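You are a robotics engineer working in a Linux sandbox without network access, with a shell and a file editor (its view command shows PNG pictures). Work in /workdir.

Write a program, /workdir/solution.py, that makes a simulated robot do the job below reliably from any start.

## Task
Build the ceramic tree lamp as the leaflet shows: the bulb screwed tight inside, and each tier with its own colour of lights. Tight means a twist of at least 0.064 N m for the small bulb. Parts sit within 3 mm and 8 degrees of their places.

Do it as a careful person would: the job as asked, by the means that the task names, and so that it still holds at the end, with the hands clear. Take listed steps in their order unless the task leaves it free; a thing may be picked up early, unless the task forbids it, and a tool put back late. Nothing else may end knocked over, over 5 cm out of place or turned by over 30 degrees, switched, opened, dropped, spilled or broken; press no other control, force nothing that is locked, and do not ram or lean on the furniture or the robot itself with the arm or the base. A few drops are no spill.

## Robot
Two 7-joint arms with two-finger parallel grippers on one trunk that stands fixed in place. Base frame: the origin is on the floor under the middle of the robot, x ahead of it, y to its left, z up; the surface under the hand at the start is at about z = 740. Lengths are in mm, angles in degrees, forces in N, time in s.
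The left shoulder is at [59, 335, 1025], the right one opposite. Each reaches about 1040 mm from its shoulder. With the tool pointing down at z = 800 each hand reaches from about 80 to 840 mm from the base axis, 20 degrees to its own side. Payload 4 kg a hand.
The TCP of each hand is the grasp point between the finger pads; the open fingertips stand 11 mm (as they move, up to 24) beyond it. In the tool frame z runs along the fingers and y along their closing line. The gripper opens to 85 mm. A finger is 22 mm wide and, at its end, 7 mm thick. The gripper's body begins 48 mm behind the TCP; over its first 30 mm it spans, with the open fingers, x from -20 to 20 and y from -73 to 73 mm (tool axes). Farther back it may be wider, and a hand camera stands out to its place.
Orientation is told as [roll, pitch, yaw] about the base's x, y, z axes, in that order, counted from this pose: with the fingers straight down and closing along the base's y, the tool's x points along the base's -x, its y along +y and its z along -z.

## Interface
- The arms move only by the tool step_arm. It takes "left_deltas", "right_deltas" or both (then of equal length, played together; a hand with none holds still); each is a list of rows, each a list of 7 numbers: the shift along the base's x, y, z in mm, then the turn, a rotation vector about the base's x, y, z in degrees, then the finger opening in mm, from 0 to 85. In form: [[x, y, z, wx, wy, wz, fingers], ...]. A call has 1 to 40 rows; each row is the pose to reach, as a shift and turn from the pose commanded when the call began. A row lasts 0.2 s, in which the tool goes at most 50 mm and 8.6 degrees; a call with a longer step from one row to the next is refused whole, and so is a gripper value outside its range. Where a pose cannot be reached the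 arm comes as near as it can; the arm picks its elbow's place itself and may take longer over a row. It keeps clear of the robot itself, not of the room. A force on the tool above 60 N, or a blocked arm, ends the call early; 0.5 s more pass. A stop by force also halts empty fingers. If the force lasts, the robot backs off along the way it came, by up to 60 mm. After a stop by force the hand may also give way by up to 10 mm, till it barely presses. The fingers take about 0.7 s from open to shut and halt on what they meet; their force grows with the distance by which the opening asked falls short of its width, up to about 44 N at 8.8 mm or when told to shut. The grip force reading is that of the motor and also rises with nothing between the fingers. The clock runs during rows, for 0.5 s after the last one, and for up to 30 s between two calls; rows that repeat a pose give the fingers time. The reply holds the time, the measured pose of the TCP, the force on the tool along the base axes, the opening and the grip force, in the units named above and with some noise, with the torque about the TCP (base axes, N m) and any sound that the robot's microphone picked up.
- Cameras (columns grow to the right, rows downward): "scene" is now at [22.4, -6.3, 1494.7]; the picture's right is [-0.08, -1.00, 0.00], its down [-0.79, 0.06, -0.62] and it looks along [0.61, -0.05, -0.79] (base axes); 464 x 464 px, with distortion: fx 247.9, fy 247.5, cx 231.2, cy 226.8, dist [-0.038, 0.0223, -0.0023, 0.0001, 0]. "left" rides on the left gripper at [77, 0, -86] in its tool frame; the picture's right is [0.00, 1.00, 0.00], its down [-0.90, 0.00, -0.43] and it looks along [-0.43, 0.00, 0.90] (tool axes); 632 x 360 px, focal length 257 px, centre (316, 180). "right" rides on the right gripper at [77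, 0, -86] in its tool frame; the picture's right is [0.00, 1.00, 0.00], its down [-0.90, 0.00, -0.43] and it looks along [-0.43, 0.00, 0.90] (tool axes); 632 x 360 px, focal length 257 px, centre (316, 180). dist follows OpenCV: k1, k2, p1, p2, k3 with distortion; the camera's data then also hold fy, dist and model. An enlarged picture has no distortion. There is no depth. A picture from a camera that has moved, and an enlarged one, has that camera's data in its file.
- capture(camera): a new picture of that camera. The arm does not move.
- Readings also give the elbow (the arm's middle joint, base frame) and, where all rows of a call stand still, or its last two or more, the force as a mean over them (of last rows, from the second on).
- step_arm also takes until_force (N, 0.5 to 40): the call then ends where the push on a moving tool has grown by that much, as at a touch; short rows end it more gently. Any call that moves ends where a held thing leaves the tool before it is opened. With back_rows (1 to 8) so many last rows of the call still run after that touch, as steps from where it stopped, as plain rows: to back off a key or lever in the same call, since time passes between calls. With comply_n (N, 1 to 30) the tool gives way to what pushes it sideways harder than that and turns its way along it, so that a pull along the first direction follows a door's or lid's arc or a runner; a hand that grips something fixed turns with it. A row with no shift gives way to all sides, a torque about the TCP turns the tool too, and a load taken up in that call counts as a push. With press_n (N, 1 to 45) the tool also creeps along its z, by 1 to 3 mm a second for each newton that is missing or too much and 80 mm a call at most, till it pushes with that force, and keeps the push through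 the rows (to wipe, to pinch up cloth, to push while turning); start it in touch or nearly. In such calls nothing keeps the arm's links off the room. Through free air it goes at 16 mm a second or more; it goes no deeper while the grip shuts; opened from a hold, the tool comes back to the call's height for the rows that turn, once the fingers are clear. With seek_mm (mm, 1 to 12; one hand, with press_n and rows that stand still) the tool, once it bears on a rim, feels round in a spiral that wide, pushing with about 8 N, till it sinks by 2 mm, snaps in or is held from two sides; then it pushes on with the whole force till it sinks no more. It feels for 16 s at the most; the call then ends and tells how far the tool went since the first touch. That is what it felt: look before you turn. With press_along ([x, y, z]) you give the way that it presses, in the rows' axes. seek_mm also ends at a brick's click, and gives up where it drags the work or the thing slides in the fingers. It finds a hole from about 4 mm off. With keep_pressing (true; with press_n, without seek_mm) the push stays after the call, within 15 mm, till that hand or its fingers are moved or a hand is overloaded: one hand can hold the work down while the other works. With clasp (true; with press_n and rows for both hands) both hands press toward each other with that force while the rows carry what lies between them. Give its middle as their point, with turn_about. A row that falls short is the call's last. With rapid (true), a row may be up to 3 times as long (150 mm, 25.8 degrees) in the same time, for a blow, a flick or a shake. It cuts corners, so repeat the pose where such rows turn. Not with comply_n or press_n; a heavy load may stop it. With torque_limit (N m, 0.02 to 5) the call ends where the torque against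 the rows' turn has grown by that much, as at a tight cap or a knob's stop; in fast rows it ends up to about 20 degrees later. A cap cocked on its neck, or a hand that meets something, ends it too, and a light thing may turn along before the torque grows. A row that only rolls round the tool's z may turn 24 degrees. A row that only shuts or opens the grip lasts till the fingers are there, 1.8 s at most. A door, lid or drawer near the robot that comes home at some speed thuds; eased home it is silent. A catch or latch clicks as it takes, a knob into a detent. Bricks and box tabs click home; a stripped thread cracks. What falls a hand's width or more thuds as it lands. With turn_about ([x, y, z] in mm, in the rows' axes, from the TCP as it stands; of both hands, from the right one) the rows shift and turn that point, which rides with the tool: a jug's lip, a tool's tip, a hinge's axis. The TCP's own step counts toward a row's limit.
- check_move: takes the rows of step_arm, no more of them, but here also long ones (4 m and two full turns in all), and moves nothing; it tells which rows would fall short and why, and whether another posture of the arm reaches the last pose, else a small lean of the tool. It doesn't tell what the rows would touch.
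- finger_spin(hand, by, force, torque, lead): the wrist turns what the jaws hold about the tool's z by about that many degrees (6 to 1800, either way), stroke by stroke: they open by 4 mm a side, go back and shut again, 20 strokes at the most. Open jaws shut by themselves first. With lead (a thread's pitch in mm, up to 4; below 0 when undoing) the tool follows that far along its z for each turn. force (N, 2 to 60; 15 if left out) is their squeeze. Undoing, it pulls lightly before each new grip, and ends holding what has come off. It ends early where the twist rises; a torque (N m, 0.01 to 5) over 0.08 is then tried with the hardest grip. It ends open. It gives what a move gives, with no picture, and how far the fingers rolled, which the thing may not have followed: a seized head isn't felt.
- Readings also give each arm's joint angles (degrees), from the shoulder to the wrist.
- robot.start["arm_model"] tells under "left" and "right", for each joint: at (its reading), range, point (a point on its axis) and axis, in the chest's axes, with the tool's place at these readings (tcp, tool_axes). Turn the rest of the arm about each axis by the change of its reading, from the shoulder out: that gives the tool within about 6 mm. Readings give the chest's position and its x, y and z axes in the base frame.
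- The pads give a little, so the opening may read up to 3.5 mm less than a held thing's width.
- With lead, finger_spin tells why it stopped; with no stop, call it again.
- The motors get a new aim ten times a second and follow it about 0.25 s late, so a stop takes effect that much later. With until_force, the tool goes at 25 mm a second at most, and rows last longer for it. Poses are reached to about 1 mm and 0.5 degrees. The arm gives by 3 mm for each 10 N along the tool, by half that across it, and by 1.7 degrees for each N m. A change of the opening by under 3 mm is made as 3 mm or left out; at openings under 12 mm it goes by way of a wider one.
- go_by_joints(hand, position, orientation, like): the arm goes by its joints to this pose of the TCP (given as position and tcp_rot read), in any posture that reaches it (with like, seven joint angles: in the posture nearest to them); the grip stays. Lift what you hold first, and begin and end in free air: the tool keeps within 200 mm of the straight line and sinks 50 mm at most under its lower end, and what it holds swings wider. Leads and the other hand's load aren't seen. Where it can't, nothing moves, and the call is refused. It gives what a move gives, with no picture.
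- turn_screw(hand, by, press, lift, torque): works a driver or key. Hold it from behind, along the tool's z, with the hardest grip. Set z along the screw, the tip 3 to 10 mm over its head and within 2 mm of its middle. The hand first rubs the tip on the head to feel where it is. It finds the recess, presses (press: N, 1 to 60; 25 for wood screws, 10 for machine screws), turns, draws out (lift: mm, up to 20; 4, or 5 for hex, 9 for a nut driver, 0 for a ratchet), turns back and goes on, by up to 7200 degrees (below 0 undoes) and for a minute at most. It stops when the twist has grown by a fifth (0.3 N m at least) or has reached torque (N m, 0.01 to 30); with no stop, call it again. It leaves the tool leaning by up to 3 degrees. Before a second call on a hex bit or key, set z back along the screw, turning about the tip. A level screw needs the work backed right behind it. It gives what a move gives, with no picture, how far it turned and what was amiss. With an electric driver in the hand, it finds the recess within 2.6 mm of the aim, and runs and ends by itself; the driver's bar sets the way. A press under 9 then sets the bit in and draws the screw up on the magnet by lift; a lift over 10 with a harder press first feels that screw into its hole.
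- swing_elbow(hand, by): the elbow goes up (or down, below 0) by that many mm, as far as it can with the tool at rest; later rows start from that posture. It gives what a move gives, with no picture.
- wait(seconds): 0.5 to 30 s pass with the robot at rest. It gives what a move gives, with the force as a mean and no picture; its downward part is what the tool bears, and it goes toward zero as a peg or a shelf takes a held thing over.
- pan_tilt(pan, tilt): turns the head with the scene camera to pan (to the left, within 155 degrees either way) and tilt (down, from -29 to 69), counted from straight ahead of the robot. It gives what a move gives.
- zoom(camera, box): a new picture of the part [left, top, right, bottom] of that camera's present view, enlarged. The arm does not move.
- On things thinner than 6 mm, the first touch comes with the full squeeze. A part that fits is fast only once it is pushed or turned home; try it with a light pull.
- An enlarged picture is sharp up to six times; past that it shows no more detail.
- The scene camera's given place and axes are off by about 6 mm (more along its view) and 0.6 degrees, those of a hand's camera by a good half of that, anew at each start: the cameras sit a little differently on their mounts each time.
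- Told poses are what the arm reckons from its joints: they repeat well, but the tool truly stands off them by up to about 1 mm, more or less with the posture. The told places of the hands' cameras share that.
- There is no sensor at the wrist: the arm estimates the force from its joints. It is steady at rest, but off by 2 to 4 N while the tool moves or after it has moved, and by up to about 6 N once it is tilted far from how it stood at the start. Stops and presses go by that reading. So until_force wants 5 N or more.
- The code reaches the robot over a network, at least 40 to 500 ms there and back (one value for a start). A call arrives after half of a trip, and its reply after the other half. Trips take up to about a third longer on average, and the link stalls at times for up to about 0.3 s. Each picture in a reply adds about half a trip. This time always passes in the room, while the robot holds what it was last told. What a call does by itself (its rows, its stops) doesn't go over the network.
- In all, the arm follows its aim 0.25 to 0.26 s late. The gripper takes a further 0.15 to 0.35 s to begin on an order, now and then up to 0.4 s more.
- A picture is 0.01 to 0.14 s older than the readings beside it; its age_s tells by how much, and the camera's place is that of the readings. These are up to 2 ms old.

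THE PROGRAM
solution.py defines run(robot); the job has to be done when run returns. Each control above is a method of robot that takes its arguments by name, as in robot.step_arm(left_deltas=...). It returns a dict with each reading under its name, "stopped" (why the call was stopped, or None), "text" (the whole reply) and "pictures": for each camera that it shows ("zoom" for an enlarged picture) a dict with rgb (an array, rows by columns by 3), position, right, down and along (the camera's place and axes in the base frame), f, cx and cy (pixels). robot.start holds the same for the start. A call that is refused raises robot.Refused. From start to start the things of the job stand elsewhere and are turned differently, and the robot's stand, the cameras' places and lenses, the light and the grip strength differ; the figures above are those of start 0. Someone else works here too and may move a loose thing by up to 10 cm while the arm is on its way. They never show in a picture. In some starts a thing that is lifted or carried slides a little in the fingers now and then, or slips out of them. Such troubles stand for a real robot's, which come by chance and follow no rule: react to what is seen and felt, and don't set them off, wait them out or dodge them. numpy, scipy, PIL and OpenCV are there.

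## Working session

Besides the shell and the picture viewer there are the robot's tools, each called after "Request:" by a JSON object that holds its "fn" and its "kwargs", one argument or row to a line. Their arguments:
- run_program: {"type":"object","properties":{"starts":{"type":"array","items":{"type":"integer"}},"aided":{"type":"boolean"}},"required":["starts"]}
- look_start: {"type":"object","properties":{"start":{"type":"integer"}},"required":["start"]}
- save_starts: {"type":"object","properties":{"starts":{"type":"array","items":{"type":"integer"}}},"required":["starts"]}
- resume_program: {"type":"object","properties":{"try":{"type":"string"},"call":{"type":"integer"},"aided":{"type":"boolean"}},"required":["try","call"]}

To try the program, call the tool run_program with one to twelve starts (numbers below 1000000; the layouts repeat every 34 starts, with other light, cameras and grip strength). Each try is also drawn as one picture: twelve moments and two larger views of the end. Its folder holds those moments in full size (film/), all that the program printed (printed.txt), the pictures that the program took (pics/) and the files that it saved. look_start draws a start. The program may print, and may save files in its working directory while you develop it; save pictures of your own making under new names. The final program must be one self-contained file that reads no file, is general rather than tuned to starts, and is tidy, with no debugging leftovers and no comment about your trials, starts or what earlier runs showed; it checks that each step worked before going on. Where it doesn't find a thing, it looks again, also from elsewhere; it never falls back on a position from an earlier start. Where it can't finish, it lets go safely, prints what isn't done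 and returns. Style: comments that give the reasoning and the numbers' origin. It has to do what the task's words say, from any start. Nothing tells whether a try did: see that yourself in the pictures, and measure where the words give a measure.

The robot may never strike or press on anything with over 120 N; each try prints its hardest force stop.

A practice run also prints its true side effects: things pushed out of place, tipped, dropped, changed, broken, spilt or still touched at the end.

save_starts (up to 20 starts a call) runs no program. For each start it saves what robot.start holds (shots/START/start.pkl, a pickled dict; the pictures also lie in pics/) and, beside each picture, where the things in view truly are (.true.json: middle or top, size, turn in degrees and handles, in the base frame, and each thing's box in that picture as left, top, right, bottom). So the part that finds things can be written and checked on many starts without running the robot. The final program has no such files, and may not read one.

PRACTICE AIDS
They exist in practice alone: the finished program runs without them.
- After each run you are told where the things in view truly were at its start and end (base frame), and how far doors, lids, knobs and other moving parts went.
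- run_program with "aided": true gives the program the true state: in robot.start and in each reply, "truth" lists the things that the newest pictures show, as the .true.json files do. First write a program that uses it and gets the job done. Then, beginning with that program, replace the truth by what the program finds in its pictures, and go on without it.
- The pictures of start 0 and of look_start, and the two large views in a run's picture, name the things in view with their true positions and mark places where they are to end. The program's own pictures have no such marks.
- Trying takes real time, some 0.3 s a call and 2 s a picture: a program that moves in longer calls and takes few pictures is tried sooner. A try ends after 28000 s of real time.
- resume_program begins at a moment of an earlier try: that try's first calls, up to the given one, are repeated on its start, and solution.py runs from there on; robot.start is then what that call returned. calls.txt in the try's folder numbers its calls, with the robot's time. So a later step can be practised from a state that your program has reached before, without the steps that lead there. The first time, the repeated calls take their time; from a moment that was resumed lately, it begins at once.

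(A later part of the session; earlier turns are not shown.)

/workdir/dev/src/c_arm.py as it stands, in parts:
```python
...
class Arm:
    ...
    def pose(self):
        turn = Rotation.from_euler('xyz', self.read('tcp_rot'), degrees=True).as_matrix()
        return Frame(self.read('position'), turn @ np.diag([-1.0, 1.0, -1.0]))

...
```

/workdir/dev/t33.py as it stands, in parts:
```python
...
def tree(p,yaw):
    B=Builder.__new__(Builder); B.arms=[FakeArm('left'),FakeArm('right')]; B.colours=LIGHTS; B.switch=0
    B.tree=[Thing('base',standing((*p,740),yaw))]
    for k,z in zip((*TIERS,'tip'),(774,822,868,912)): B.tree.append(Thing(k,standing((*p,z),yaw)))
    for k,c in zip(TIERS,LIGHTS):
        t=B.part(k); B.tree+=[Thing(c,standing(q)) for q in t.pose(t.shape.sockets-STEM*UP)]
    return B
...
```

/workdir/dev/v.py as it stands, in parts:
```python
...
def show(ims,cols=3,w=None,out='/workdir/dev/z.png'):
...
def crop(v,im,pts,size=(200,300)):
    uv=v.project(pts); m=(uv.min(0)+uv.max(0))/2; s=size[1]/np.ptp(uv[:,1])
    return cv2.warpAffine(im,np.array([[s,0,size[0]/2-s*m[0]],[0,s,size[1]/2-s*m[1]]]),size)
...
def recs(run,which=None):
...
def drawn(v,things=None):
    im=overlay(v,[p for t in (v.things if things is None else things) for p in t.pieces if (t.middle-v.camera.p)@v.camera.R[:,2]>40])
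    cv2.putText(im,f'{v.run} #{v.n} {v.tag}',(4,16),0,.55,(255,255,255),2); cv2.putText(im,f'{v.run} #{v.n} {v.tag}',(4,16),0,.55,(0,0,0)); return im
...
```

View /workdir/dev/z.png

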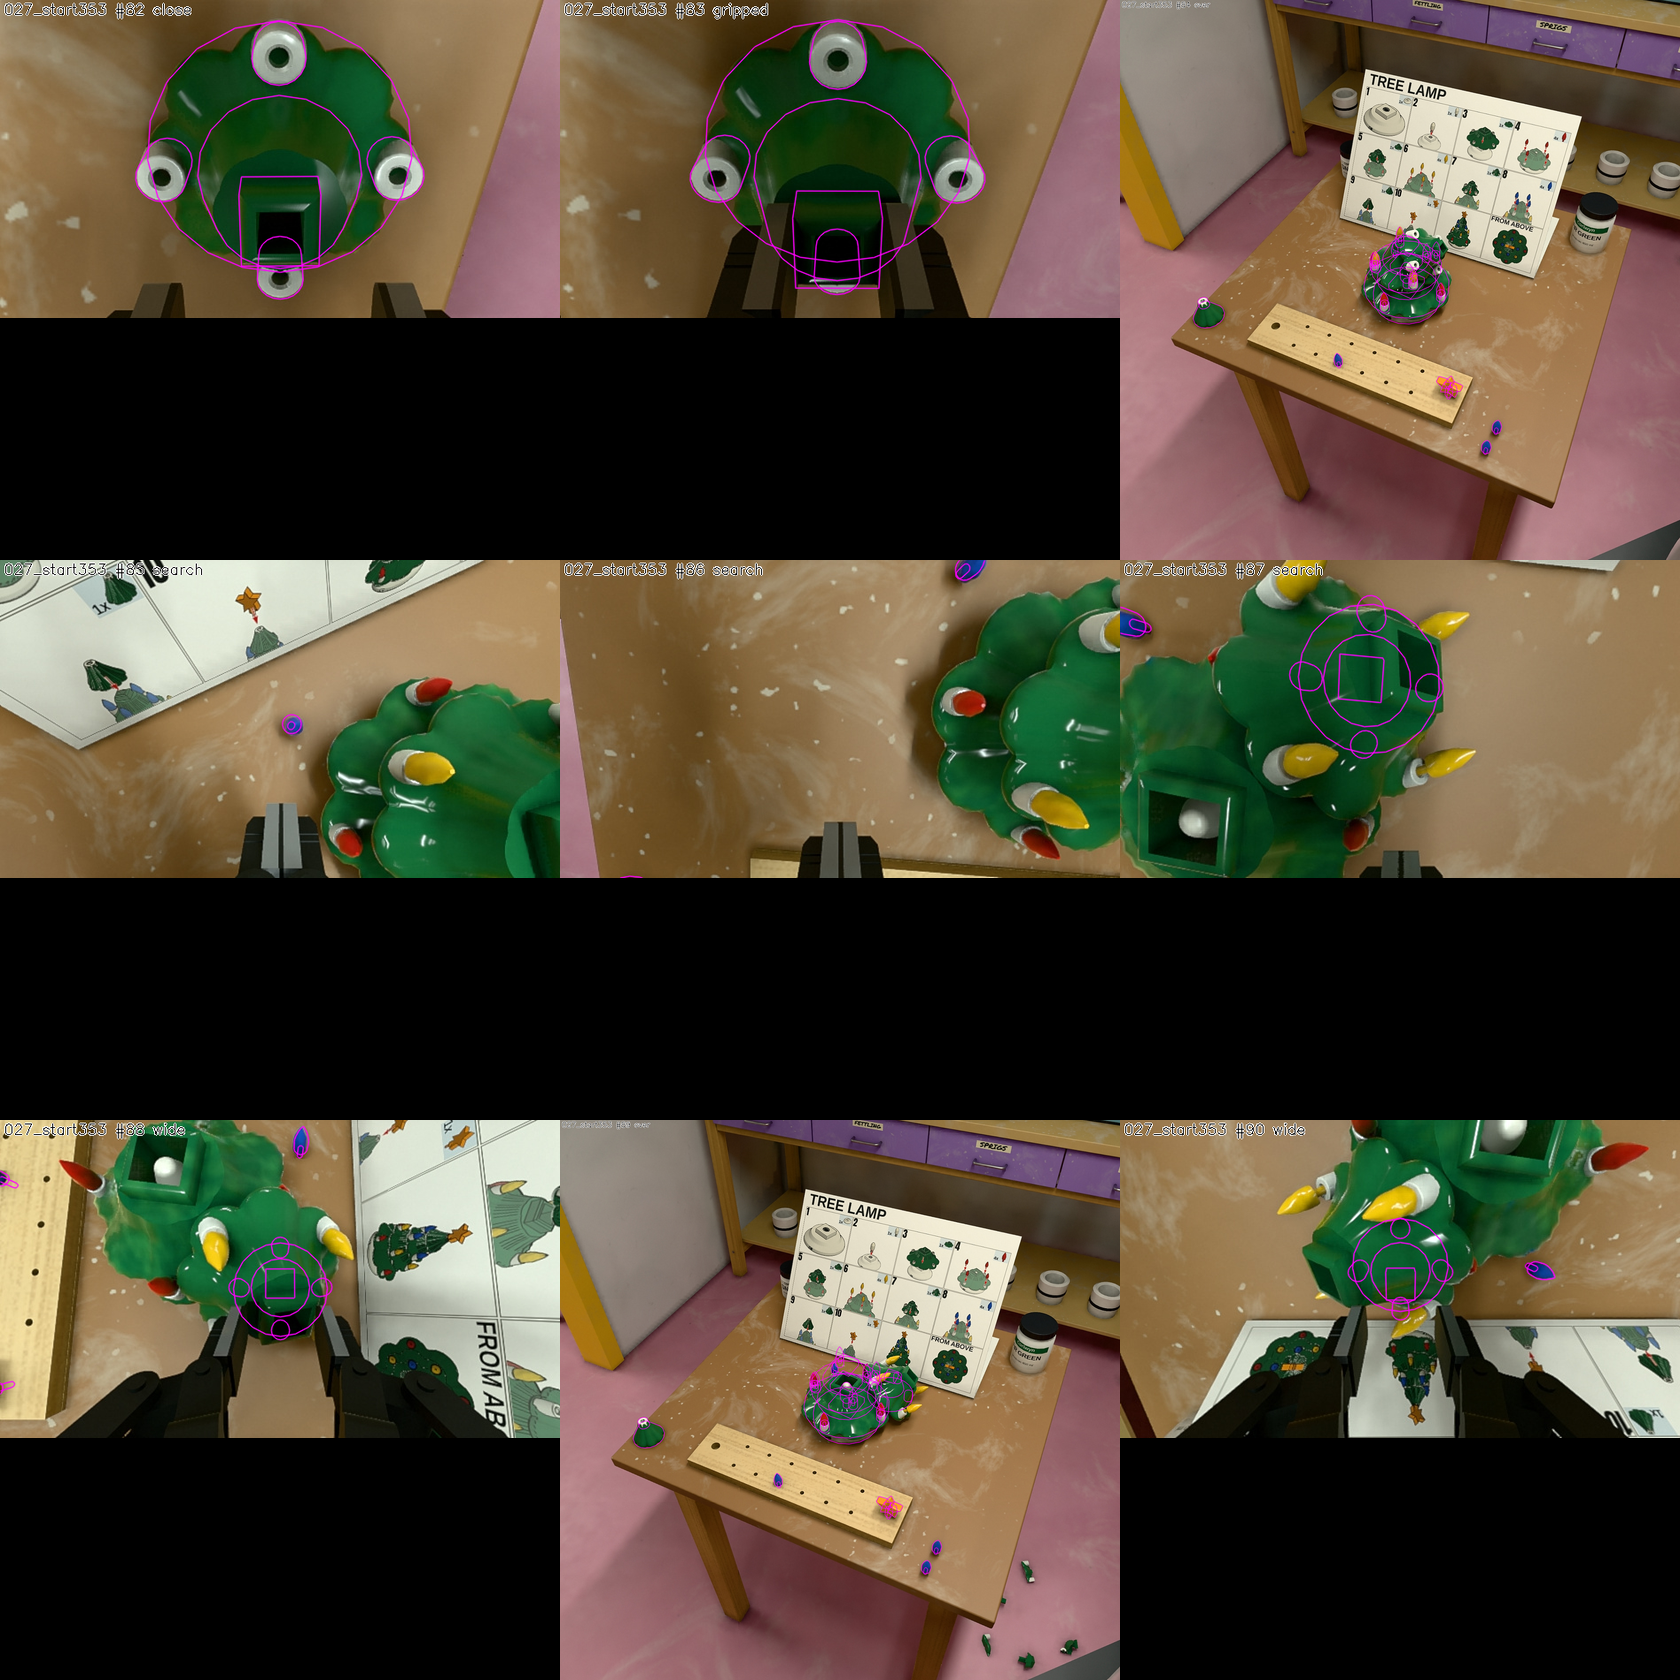

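```bash
cd /workdir/dev; cat > t45.py <<'E'
from v import *
v=next(recs('027_start353',[84])); B=v.B
P=np.vstack([t.skin for t in B.tree]+[B.tree[0].pose([[0,0,210]])])
a=crop(v,v.rgb,P,(700,700)); b=crop(v,drawn(v,B.tree),P,(700,700)); show([a,b],2)
E
python3 t45.py; grep -n "bulb\|base\|spin" ../runs/027_start353/log.txt | cut -c1-150 | head -40
```

```text
1:   19 == step base after call 6
5:   70 ready (red yellow blue) (bulb) 19
6:   70 == step base after call 40
7:   81   #2 base [660.9 -251.8 740.0] -134.86
9:   89 == step bulb after call 47
11:   89 take bulb right 3.96 [58.7 8.0] [717.0 24.1 771.1] 21.60 16.00
15:  125 put bulb [575.3 -483.7 750.9] [60.1 8.0]
18:  144 take bulb right 7.57 [60.0 -24.0] [597.0 -446.2 769.6] 21.60 16.00
21:Trying again: the grip on the bulb has to be chosen anew.
23:  149 == step bulb after call 71
24:  149 take bulb right 7.69 [-120.4 24.0] [608.1 -452.4 769.6] 21.60 16.00
28:  176 put bulb [660.9 -251.8 777.0] [-105.2 -66.2]
37:  245   spin [662.3 -247.5 827.5] -171.70 360.00 None
38:  277   spin [662.0 -247.9 825.0] -172.20 360.00 None
39:  303   spin [661.8 -247.9 823.3] -112.60 143.00 the twist at the wrist rose to the torque asked for
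40:  314   spin [661.9 -248.0 823.4] -115.60 2.00 the twist at the wrist rose to the torque asked for
41:  320   #14 base [662.1 -247.1 740.0] -141.74
```

View /workdir/dev/z.png

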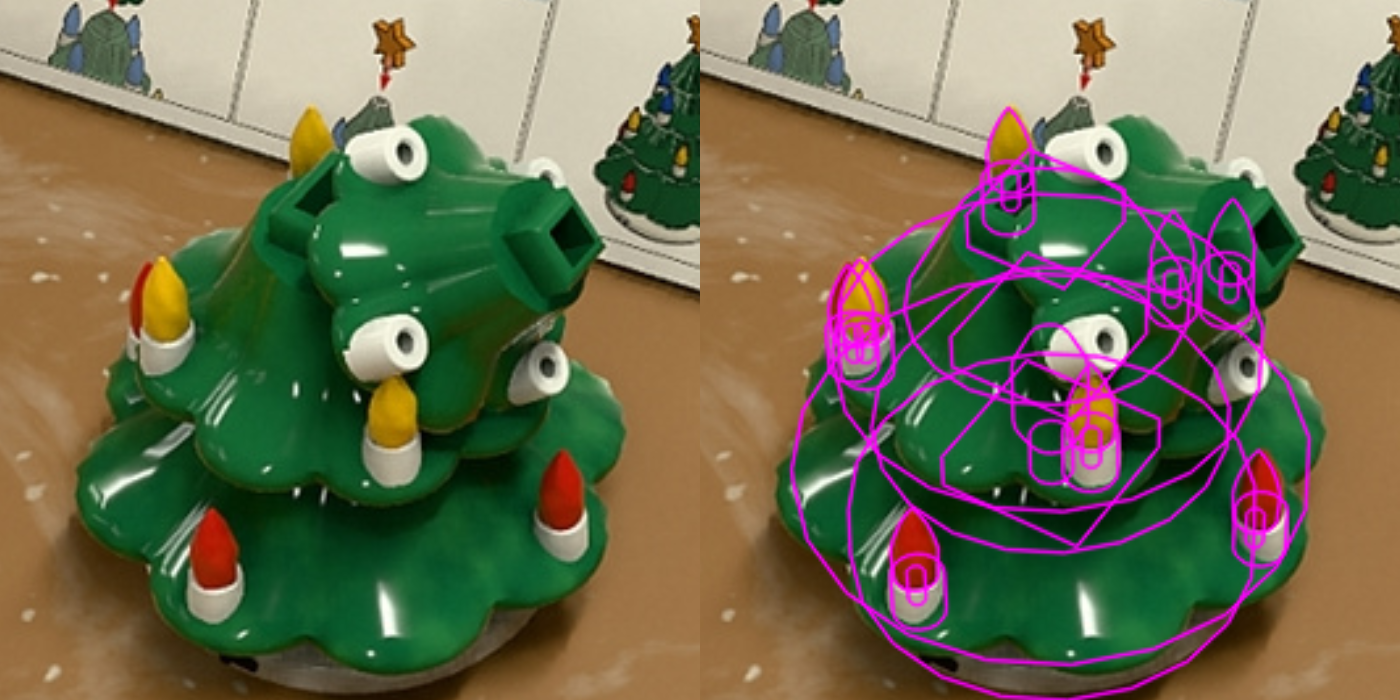

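```bash
cd /workdir; cat > dev/slides.py <<'E'
import sys,glob,re
for f in sorted(glob.glob('/workdir/runs/0*/log.txt')):
    if f.split('/')[-2]<sys.argv[1]: continue
    out=[];kind='';n=0
    for l in open(f):
        m=re.search(r' put (\w+)',l)
        if m: kind=m[1]
        m=re.search(r'#(\d+) hover (\S+) \[(.*?)\] \[(.*?)\] (\S+)',l)
        if m:
            n+=1; d=[float(x) for x in m[3].split()]; r=[float(x) for x in m[4].split()]
            if (abs(d[2])>1.9 or max(map(abs,r))>2.2) and float(m[2])>.45: out.append(f'{kind}#{m[1]}:{d[2]}/{r[1]}')
        if 'left the tool' in l and 'STOP' in l: out.append(kind+':OUT')
    print(f.split('/')[-2],n,*out[:14])
E
python3 dev/slides.py 022; for s in 344 352 346 350; do grep -e " spin" -e " base \[" runs/027_start$s/log.txt | cut -c1-120; done
```

```text
022_start3 16
022_start9 7
023_start1 16
023_start11 17 bulb#4:1.5/3.5
023_start2 17 small#80:-4.1/-0.2
023_start9 18
024_start215 0
024_start219 19 bulb#4:1.5/2.5 blue#104:0.7/3.5 blue#113:1.7/-6.5
024_start230 1
024_start233 20 yellow#71:-4.7/0.0
025_start215 22 star#135:-1.3/3.5
025_start219 19 small#97:-4.0/-0.7 blue:OUT blue#120:-1.7/2.5
025_start230 9
025_start238 21
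025_start243 21
025_start246 0
027_start219 23 small#88:-3.0/0.4
027_start230 22
027_start246 22
027_start344 18
027_start346 19 blue#90:1.2/2.5
027_start347 32
027_start350 19
027_start352 21
027_start353 12 bulb#6:-2.5/0.0 small:OUT
027_start354 21 bulb#6:-2.2/0.5
027_start356 20
027_start357 30 large#17:2.0/-0.3
   79   #2 base [604.1 -176.5 740.0] -130.83
  163   spin [604.5 -176.2 827.8] -164.00 360.00 None
  195   spin [604.2 -176.8 824.9] -164.00 360.00 None
  230   spin [604.4 -175.7 823.5] -0.80 191.00 the twist at the wrist rose to the torque asked for
  242   spin [604.5 -175.5 823.6] -3.60 1.00 the twist at the wrist rose to the torque asked for
  247   #8 base [604.8 -176.0 740.0] -151.40
  116   #2 base [657.7 -97.6 740.0] -133.57
  311   spin [657.3 -97.4 828.9] 21.60 360.00 None
  343   spin [657.7 -96.5 825.8] 21.70 360.00 None
  362   spin [657.1 -97.8 824.6] -115.50 158.00 the twist at the wrist rose to the torque asked for
  373   spin [657.3 -97.8 824.8] -117.40 1.00 the twist at the wrist rose to the torque asked for
  379   #18 base [657.6 -96.7 740.0] -158.90
  114   #2 base [654.2 -80.3 740.0] -135.27
  199   spin [654.3 -80.1 827.9] -156.90 360.00 None
  231   spin [653.8 -80.1 826.7] -157.20 360.00 None
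  257   spin [653.8 -80.2 825.0] -100.20 143.00 the twist at the wrist rose to the torque asked for
  269   spin [653.8 -80.0 825.2] -103.10 1.00 the twist at the wrist rose to the torque asked for
  275   #8 base [654.2 -79.6 740.0] -145.34
   70   #2 base [578.1 -80.0 740.0] -135.81
  155   spin [577.4 -79.7 827.9] -38.70 360.00 None
  187   spin [577.4 -80.6 825.3] -38.80 360.00 None
  213   spin [577.1 -81.3 824.7] -36.90 171.00 the twist at the wrist rose to the torque asked for
  226   spin [577.1 -81.6 825.0] -43.60 1.00 the twist at the wrist rose to the torque asked for
  232   #8 base [577.4 -81.7 740.0] -148.43
```

```bash
cd /workdir; grep -B9 -A32 "left the tool; the commanded pose is now the measured one$" runs/025_start219/log.txt | cut -c1-130 | head -60; for r in 023_start2 025_start219 027_start219; do grep -A6 "take small" runs/$r/log.txt | cut -c1-120; done
```

```text
 1118   #109 hover 0.68 [0.3 -0.3 -0.1] [0.0 -1.0 0.0] 12.50
 1118   #110 mouth [0.1 0.8 0.0]
 1127   #111 deep None [-0.3 -0.2 1.4] [0.7 0.3 2.4]
 1133   #112 placed 0.94 0.62 [-0.1 -0.1 0.0] [-0.1 -0.2 0.0]
 1133 == step blue after call 530
 1133 take blue light right 12.06 [-0.2 56.0] [679.8 246.2 771.7] 12.40 16.00
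 1172   #113 wide
 1172   #114 close (0.89 False) [0.1 0.0 0.0] 0.00
 1182   #115 gripped 0.67 [-1.0 0.5 0.0] [0.0 0.0 0.0] 12.70
 1184    STOP step_arm stopped in row 4 (right hand): the held thing left the tool; the commanded pose is now the measured one
Trying again: the right arm stopped: stopped in row 4 (right hand): the held thing left the tool; the commanded pose is now the me
 1184 TROUBLE ([681.4 244.6 801.9] 0.00)
Trying again: the blue light has slipped out.
 1186 TROUBLE ([681.4 244.5 801.6] 0.00)
 1194   #116 over 4
 1194 == step blue after call 554
 1194 take blue light right 12.95 [-0.2 48.0] [722.3 81.9 774.2] 12.40 16.00
 1232   #117 wide
 1232   #118 close (0.81 False) [-0.1 -0.1 0.0] 0.00
 1242   #119 gripped 0.43 [-0.8 -0.2 0.0] [0.0 0.0 0.0] 12.50
 1244 put blue light [728.3 -104.2 878.3] [90.1 48.0]
 1255   #120 hover 0.63 [-0.8 -0.3 -1.7] [-0.0 2.5 0.0] 12.50
 1255   #121 mouth None
 1259   #122 mouth2 [-0.4 1.4 0.0]
 1264   #123 hover 0.61 [-0.2 -0.2 0.5] [-0.0 0.5 -0.0] 12.50
 1273   #124 deep None [-0.1 -0.2 0.9] [2.5 0.6 1.3]
 1279   #125 placed 0.91 0.64 [-0.1 0.3 0.0] [-0.1 0.5 0.0]
 1279 == step blue after call 586
 1279 stopover; direct None
 1279 take blue light left 8.78 [95.1 -24.0] [747.8 240.7 767.3] 12.40 16.00
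 1302   #126 wide
 1302   #127 close (0.91 False) [-0.1 0.1 0.0] -0.18
 1312   #128 gripped 0.46 [1.1 0.5 0.0] [0.0 0.0 0.0] 12.50
 1314 put blue light [522.2 -216.0 747.8] [104.9 -23.8]
Trying again: the left arm stopped: out of reach.
 1319 TROUBLE ([576.5 -75.3 832.9] 12.50)
 1320 == step blue after call 601
Trying again: the blue light does not reach its place in this grip.
 1320 TROUBLE ([576.5 -75.3 833.0] 12.50)
 1322 put blue light [522.2 -216.0 748.0] [104.9 -24.1]
Trying again: the left arm stopped: out of reach.
 1323 TROUBLE ([575.8 -76.2 834.1] 12.50)
  569 take small tier right 0.10 [25.6 0.0] [432.1 -355.0 810.5] 20 16.00
  574   #77 wide
  574   #78 close (0.81 True) [1.4 -1.0 0.0] -0.01
  580   #79 gripped 3 [0.2 0.4 -0.0] [-0.0 -0.1 0.0] 20.00
  581 put small tier [691.4 -184.9 868.0] [38.5 -0.5]
  587   #80 hover 3 [0.2 -0.6 -4.1] [-0.2 -0.2 -0.0] 20.00
  594   feel [0.0 0.0 0.0] stopped in row 20 (right hand) -0.17 [0.5 -1.3 0.0] 20.00
 1006 take small tier right 1.13 [64.0 8.0] [422.1 -159.4 810.3] 20 16.00
 1013   #94 wide
 1013   #95 close (0.81 True) [1.6 -1.3 0.0] -0.09
 1021   #96 gripped 4 [0.3 1.3 -0.0] [0.0 -0.1 0.1] 20.00
 1024 put small tier [707.5 -76.1 868.0] [37.6 7.6]
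 1029   #97 hover 4 [0.4 -0.0 -4.0] [-0.0 -0.7 -0.1] 20.00
 1038   feel [0.0 0.0 0.0] stopped in row 19 (right hand) 0.35 [0.7 0.1 3.5] 20.00
  903 take small tier right 1.13 [64.0 8.0] [422.4 -159.8 810.3] 20 16.00
  910   #85 wide
  910   #86 close (0.81 True) [1.2 -0.6 0.0] -0.12
  918   #87 gripped 4 [0.3 0.6 -0.0] [0.0 -0.1 -0.0] 20.00
  921 put small tier [705.6 -77.3 868.0] [34.1 8.2]
  926   #88 hover 4 [-0.5 -0.3 -3.0] [-0.1 0.4 0.0] 20.00
  934   feel [0.0 0.0 0.0] stopped in row 19 (right hand) 0.26 [0.6 0.0 2.6] 20.00
```

```bash
cd /workdir; grep -H calibration runs/027*/log.txt | cut -c10-150; sed -n '/== step yellow after call 339/,/== step small/p' runs/027_start357/log.txt | cut -c1-120 | grep -v wide | head -50; sed -n '/== step blue after call 482/,/after call 539/p' runs/027_start357/log.txt | cut -c1-120 | grep -v wide
```

```text
start219/log.txt:calibration left [ 5.   0.9  2.2  0.1 -0.3 -0.1 -3.9 -1.2 -0.2 -0. ] [588.   55.9 757.8] 70 0.11600700678920535
start219/log.txt:calibration right [ 1.6  3.  -0.2  0.1  0.1  0.1 -2.9  0.8  1.2 -0. ] [588.7  55.  759.2] 76 0.12618561391722696
start230/log.txt:calibration left [ 4.  -0.5 -5.1  0.   0.2 -0.1 -2.9 -4.2  0.2  0.1] [589.6  47.9 758.2] 63 0.1448051989283533
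start230/log.txt:calibration right [ 1.1  0.3 -1.9 -0.4 -0.1 -0.1 -0.8  0.9  0.9  0.1] [590.9  47.8 758.9] 70 0.18043821363339824
start246/log.txt:calibration right [-0.1  1.8 -4.9 -0.   0.1 -0.3 -0.2  0.3  1.3  0.3] [482.2 -50.9 759.3] 76 0.23665171901011073
start246/log.txt:calibration left [ -1.1   0.1 -12.7   0.1  -0.4   0.2   3.2  -1.8  -0.   -0.4] [482.4 -51.  758. ] 61 0.07993645450121782
start344/log.txt:calibration right [ 3.4 -1.3 -2.6  0.3 -0.2 -0.1 -0.5 -4.   0.8  0. ] [481.6 -51.9 758.8] 82 0.19160703975288898
start346/log.txt:calibration left [ 2.5  0.8  3.  -0.1 -0.2  0.1 -2.3  0.6 -0.2 -0.1] [553.1  20.1 757.8] 69 0.11799534433000372
start346/log.txt:calibration right [ 3.2 -7.3 -1.4  0.  -0.2  0.   2.2 -7.4  0.3 -0.1] [553.   20.6 758.3] 74 0.1868524402691155
start347/log.txt:calibration right [ 1.2  1.1 -6.4  0.1  0.   0.5 -1.1 -2.5  0.1 -0.5] [ 588.3 -157.7  758.1] 72 0.4350119092469122
start350/log.txt:calibration left [ 1.2  1.4  1.8  0.1  0.2 -0.2 -2.8  0.5  0.1  0.2] [482.7  19.7 758.1] 67 0.05553627612255621
start350/log.txt:calibration right [ 3.3 -0.9 -5.  -0.1 -0.3  0.  -0.3 -2.6  0.4 -0.1] [482.2  20.1 758.4] 75 0.1095456885581666
start352/log.txt:calibration left [ 0.  -0.9  3.1 -0.2 -0.1 -0.  -1.   0.1  0.2  0. ] [552.3  20.  758.2] 71 0.09798538930966516
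start352/log.txt:calibration right [-0.4  0.5 -2.9  0.1 -0.3 -0.2  1.6  0.5  0.1  0.1] [552.2  19.6 758.1] 76 0.12835359347243455
start353/log.txt:calibration right [-0.2  0.8 11.2  0.1 -0.2  0.1 -3.8  0.9  0.7 -0.1] [ 552.7 -121.3  758.7] 51 0.11980535192143425
start354/log.txt:calibration left [ 2.7  4.3 -1.6  0.3 -0.1  0.2 -3.   1.2 -0.4 -0.2] [552.8  20.3 757.6] 63 0.11524054341621073
start354/log.txt:calibration right [-0.5 -0.2 -3.1  0.3  0.1 -0.1  1.6 -1.3  0.5  0.1] [552.7  19.8 758.5] 70 0.09324107166986673
start356/log.txt:calibration right [-1.2 -0.7  1.   0.2  0.  -0.1  1.6 -0.2  0.5  0.1] [518.4 -86.5 758.5] 82 0.11774895805000835
start356/log.txt:calibration left [-2.5 -0.3  1.8  0.3  0.1  0.3  1.8  0.7 -0.1 -0.2] [518.2 -86.3 757.9] 74 0.10257844105119149
start357/log.txt:calibration left [-2.8 -0.6  4.2 -0.2  0.2  0.5  1.3  1.4 -0.  -0.5] [553.   20.2 758. ] 64 0.08864008986613887
start357/log.txt:calibration right [-0.1  1.7 -6.9  0.1 -0.1 -0.5  1.   0.1  2.1  0.5] [553.1  19.7 760.1] 70 0.3933410118047548
  706 == step yellow after call 339
  706 take yellow light right 7.82 [-90.0 -24.0] [761.3 -87.0 779.7] 12.40 8.00
  721   #74 close (0.89 False) [-0.1 -0.2 0.0] 0.00
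  729   #75 gripped 0.55 [-1.1 0.4 0.0] [0.0 0.0 0.0] 11.90
  731 put yellow light [595.4 -56.6 831.3] [-179.7 -24.0]
Trying again: the right arm has no free way.
  731 TROUBLE ([762.8 -85.5 809.0] 11.90)
  734 put yellow light [492.5 -11.0 749.1] [-59.4 -24.0]
  734 put yellow light [522.7 19.6 749.1] [-89.4 -24.0]
  743   #76 hover 0.75 [0.3 0.3 0.4] [0.0 -1.0 0.0] 11.90
  743   #77 mouth [-0.2 -0.4 0.0]
  748   feel [0.0 0.0 0.0] stopped in row 6 (right hand): 9.07 [-1.9 2.5 2.7] 11.90
  752   feel [1.7 0.0 0.0] stopped in row 10 (right hand) 8.77 [-1.6 0.5 1.1] 11.90
  756   feel [-1.7 0.0 0.0] stopped in row 5 (right hand): 8.97 [-0.7 3.1 2.3] 11.90
  760   feel [0.9 1.5 0.0] stopped in row 7 (right hand): 8.97 [-0.2 2.4 0.6] 11.90
  764   feel [-0.9 -1.5 0.0] stopped in row 7 (right hand): 8.97 [0.2 0.7 1.2] 11.90
  768   feel [-0.8 1.5 0.0] stopped in row 6 (right hand): 9.07 [-0.3 -0.1 1.5] 11.90
  772   feel [0.8 -1.5 0.0] stopped in row 8 (right hand): 8.77 [-0.9 -0.5 0.5] 11.90
  777   feel [3.4 0.0 0.0] stopped in row 9 (right hand): 8.97 [-0.6 1.9 0.3] 11.90
  781   feel [2.8 2.0 0.0] stopped in row 7 (right hand): 8.97 [-1.6 1.7 2.4] 11.90
  788   feel [1.1 3.2 0.0] stopped in row 19 (right hand) -1.83 [1.5 0.6 1.2] 11.90
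  791 == step yellow after call 387
  791 take yellow light right 1.37 [30.3 0.0] [522.5 19.2 789.3] 12.40 16.00
  799   #79 close (0.87 False) [-0.0 0.0 0.0] 0.00
  806   #80 gripped 0.36 [0.1 -1.8 0.0] [0.0 0.0 0.0] 12.20
  808 put yellow light [595.4 -56.6 831.3] [-0.1 0.1]
  812   #81 hover 0.43 [-0.0 -1.1 -0.1] [0.0 0.0 0.0] 12.20
  812   #82 mouth [-1.4 0.6 0.0]
  821   #83 deep None [0.2 -0.0 1.9] [-0.2 0.9 0.4]
  826   #84 placed 0.93 0.63 [-1.2 -0.3 0.0] [-0.2 -0.2 0.0]
  826 == step small after call 411
  942 == step blue after call 482
  942 take blue light right 4.90 [-45.0 8.0] [591.9 149.0 780.0] 12.40 16.00
  956   #105 close (0.84 False) [0.0 -0.2 0.0] 0.00
  965   #106 gripped 0.62 [-0.9 -0.3 0.0] [0.0 0.0 0.0] 12.90
  968 put blue light [670.7 -90.5 878.3] [120.0 8.1]
Trying again: the right arm has no free way.
  968 TROUBLE ([590.0 151.0 808.9] 12.90)
  970 put blue light [613.5 111.3 749.1] [-29.7 8.1]
  974   #107 hover 0.67 [-0.0 0.1 0.0] [0.0 0.0 0.0] 12.90
  974   #108 mouth [-0.1 0.2 0.0]
  980   feel [0.0 0.0 0.0] stopped in row 14 (right hand) 7.61 [-0.5 -1.1 -2.8] 12.90
  985   feel [1.7 0.0 0.0] stopped in row 9 (right hand): 7.51 [-1.0 1.8 -0.7] 12.90
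  992   feel [-1.7 0.0 0.0] stopped in row 21 (right hand) -3.19 [1.2 -0.8 0.2] 12.90
  996 == step blue after call 508
  996 take blue light right 2.69 [45.3 4.0] [612.3 110.4 790.7] 12.40 16.00
 1004   #110 close (0.73 False) [0.1 0.1 0.0] 0.00
 1012   #111 gripped 0.63 [-0.1 0.1 0.0] [0.0 0.0 0.0] 12.20
 1014 put blue light [670.7 -90.5 878.3] [134.8 3.8]
Trying again: the right arm has no free way.
 1014 TROUBLE ([612.1 109.3 820.1] 12.20)
 1017 put blue light [613.5 111.3 749.1] [45.1 3.8]
 1021   #112 hover 0.82 [0.0 0.3 -0.8] [0.0 0.0 0.0] 12.20
 1021   #113 mouth [0.4 0.0 0.0]
 1028   feel [0.0 0.0 0.0] stopped in row 20 (right hand) 1.28 [0.6 -1.1 1.7] 12.20
 1039   #114 over 4
 1039 == step blue after call 539
```

```bash
cd /workdir; ls; wc -l dev/src/*
```

```text
__pycache__
dev
pics
runs
shots
solution.py
start0
   115 dev/src/a_head.py
   264 dev/src/b_view.py
   213 dev/src/c_arm.py
   117 dev/src/d_parts.py
   231 dev/src/e_find.py
    77 dev/src/f_room.py
   261 dev/src/g_bench.py
   132 dev/src/h_plan.py
   129 dev/src/i_hands.py
   199 dev/src/j_put.py
   271 dev/src/k_build.py
  2009 total
```

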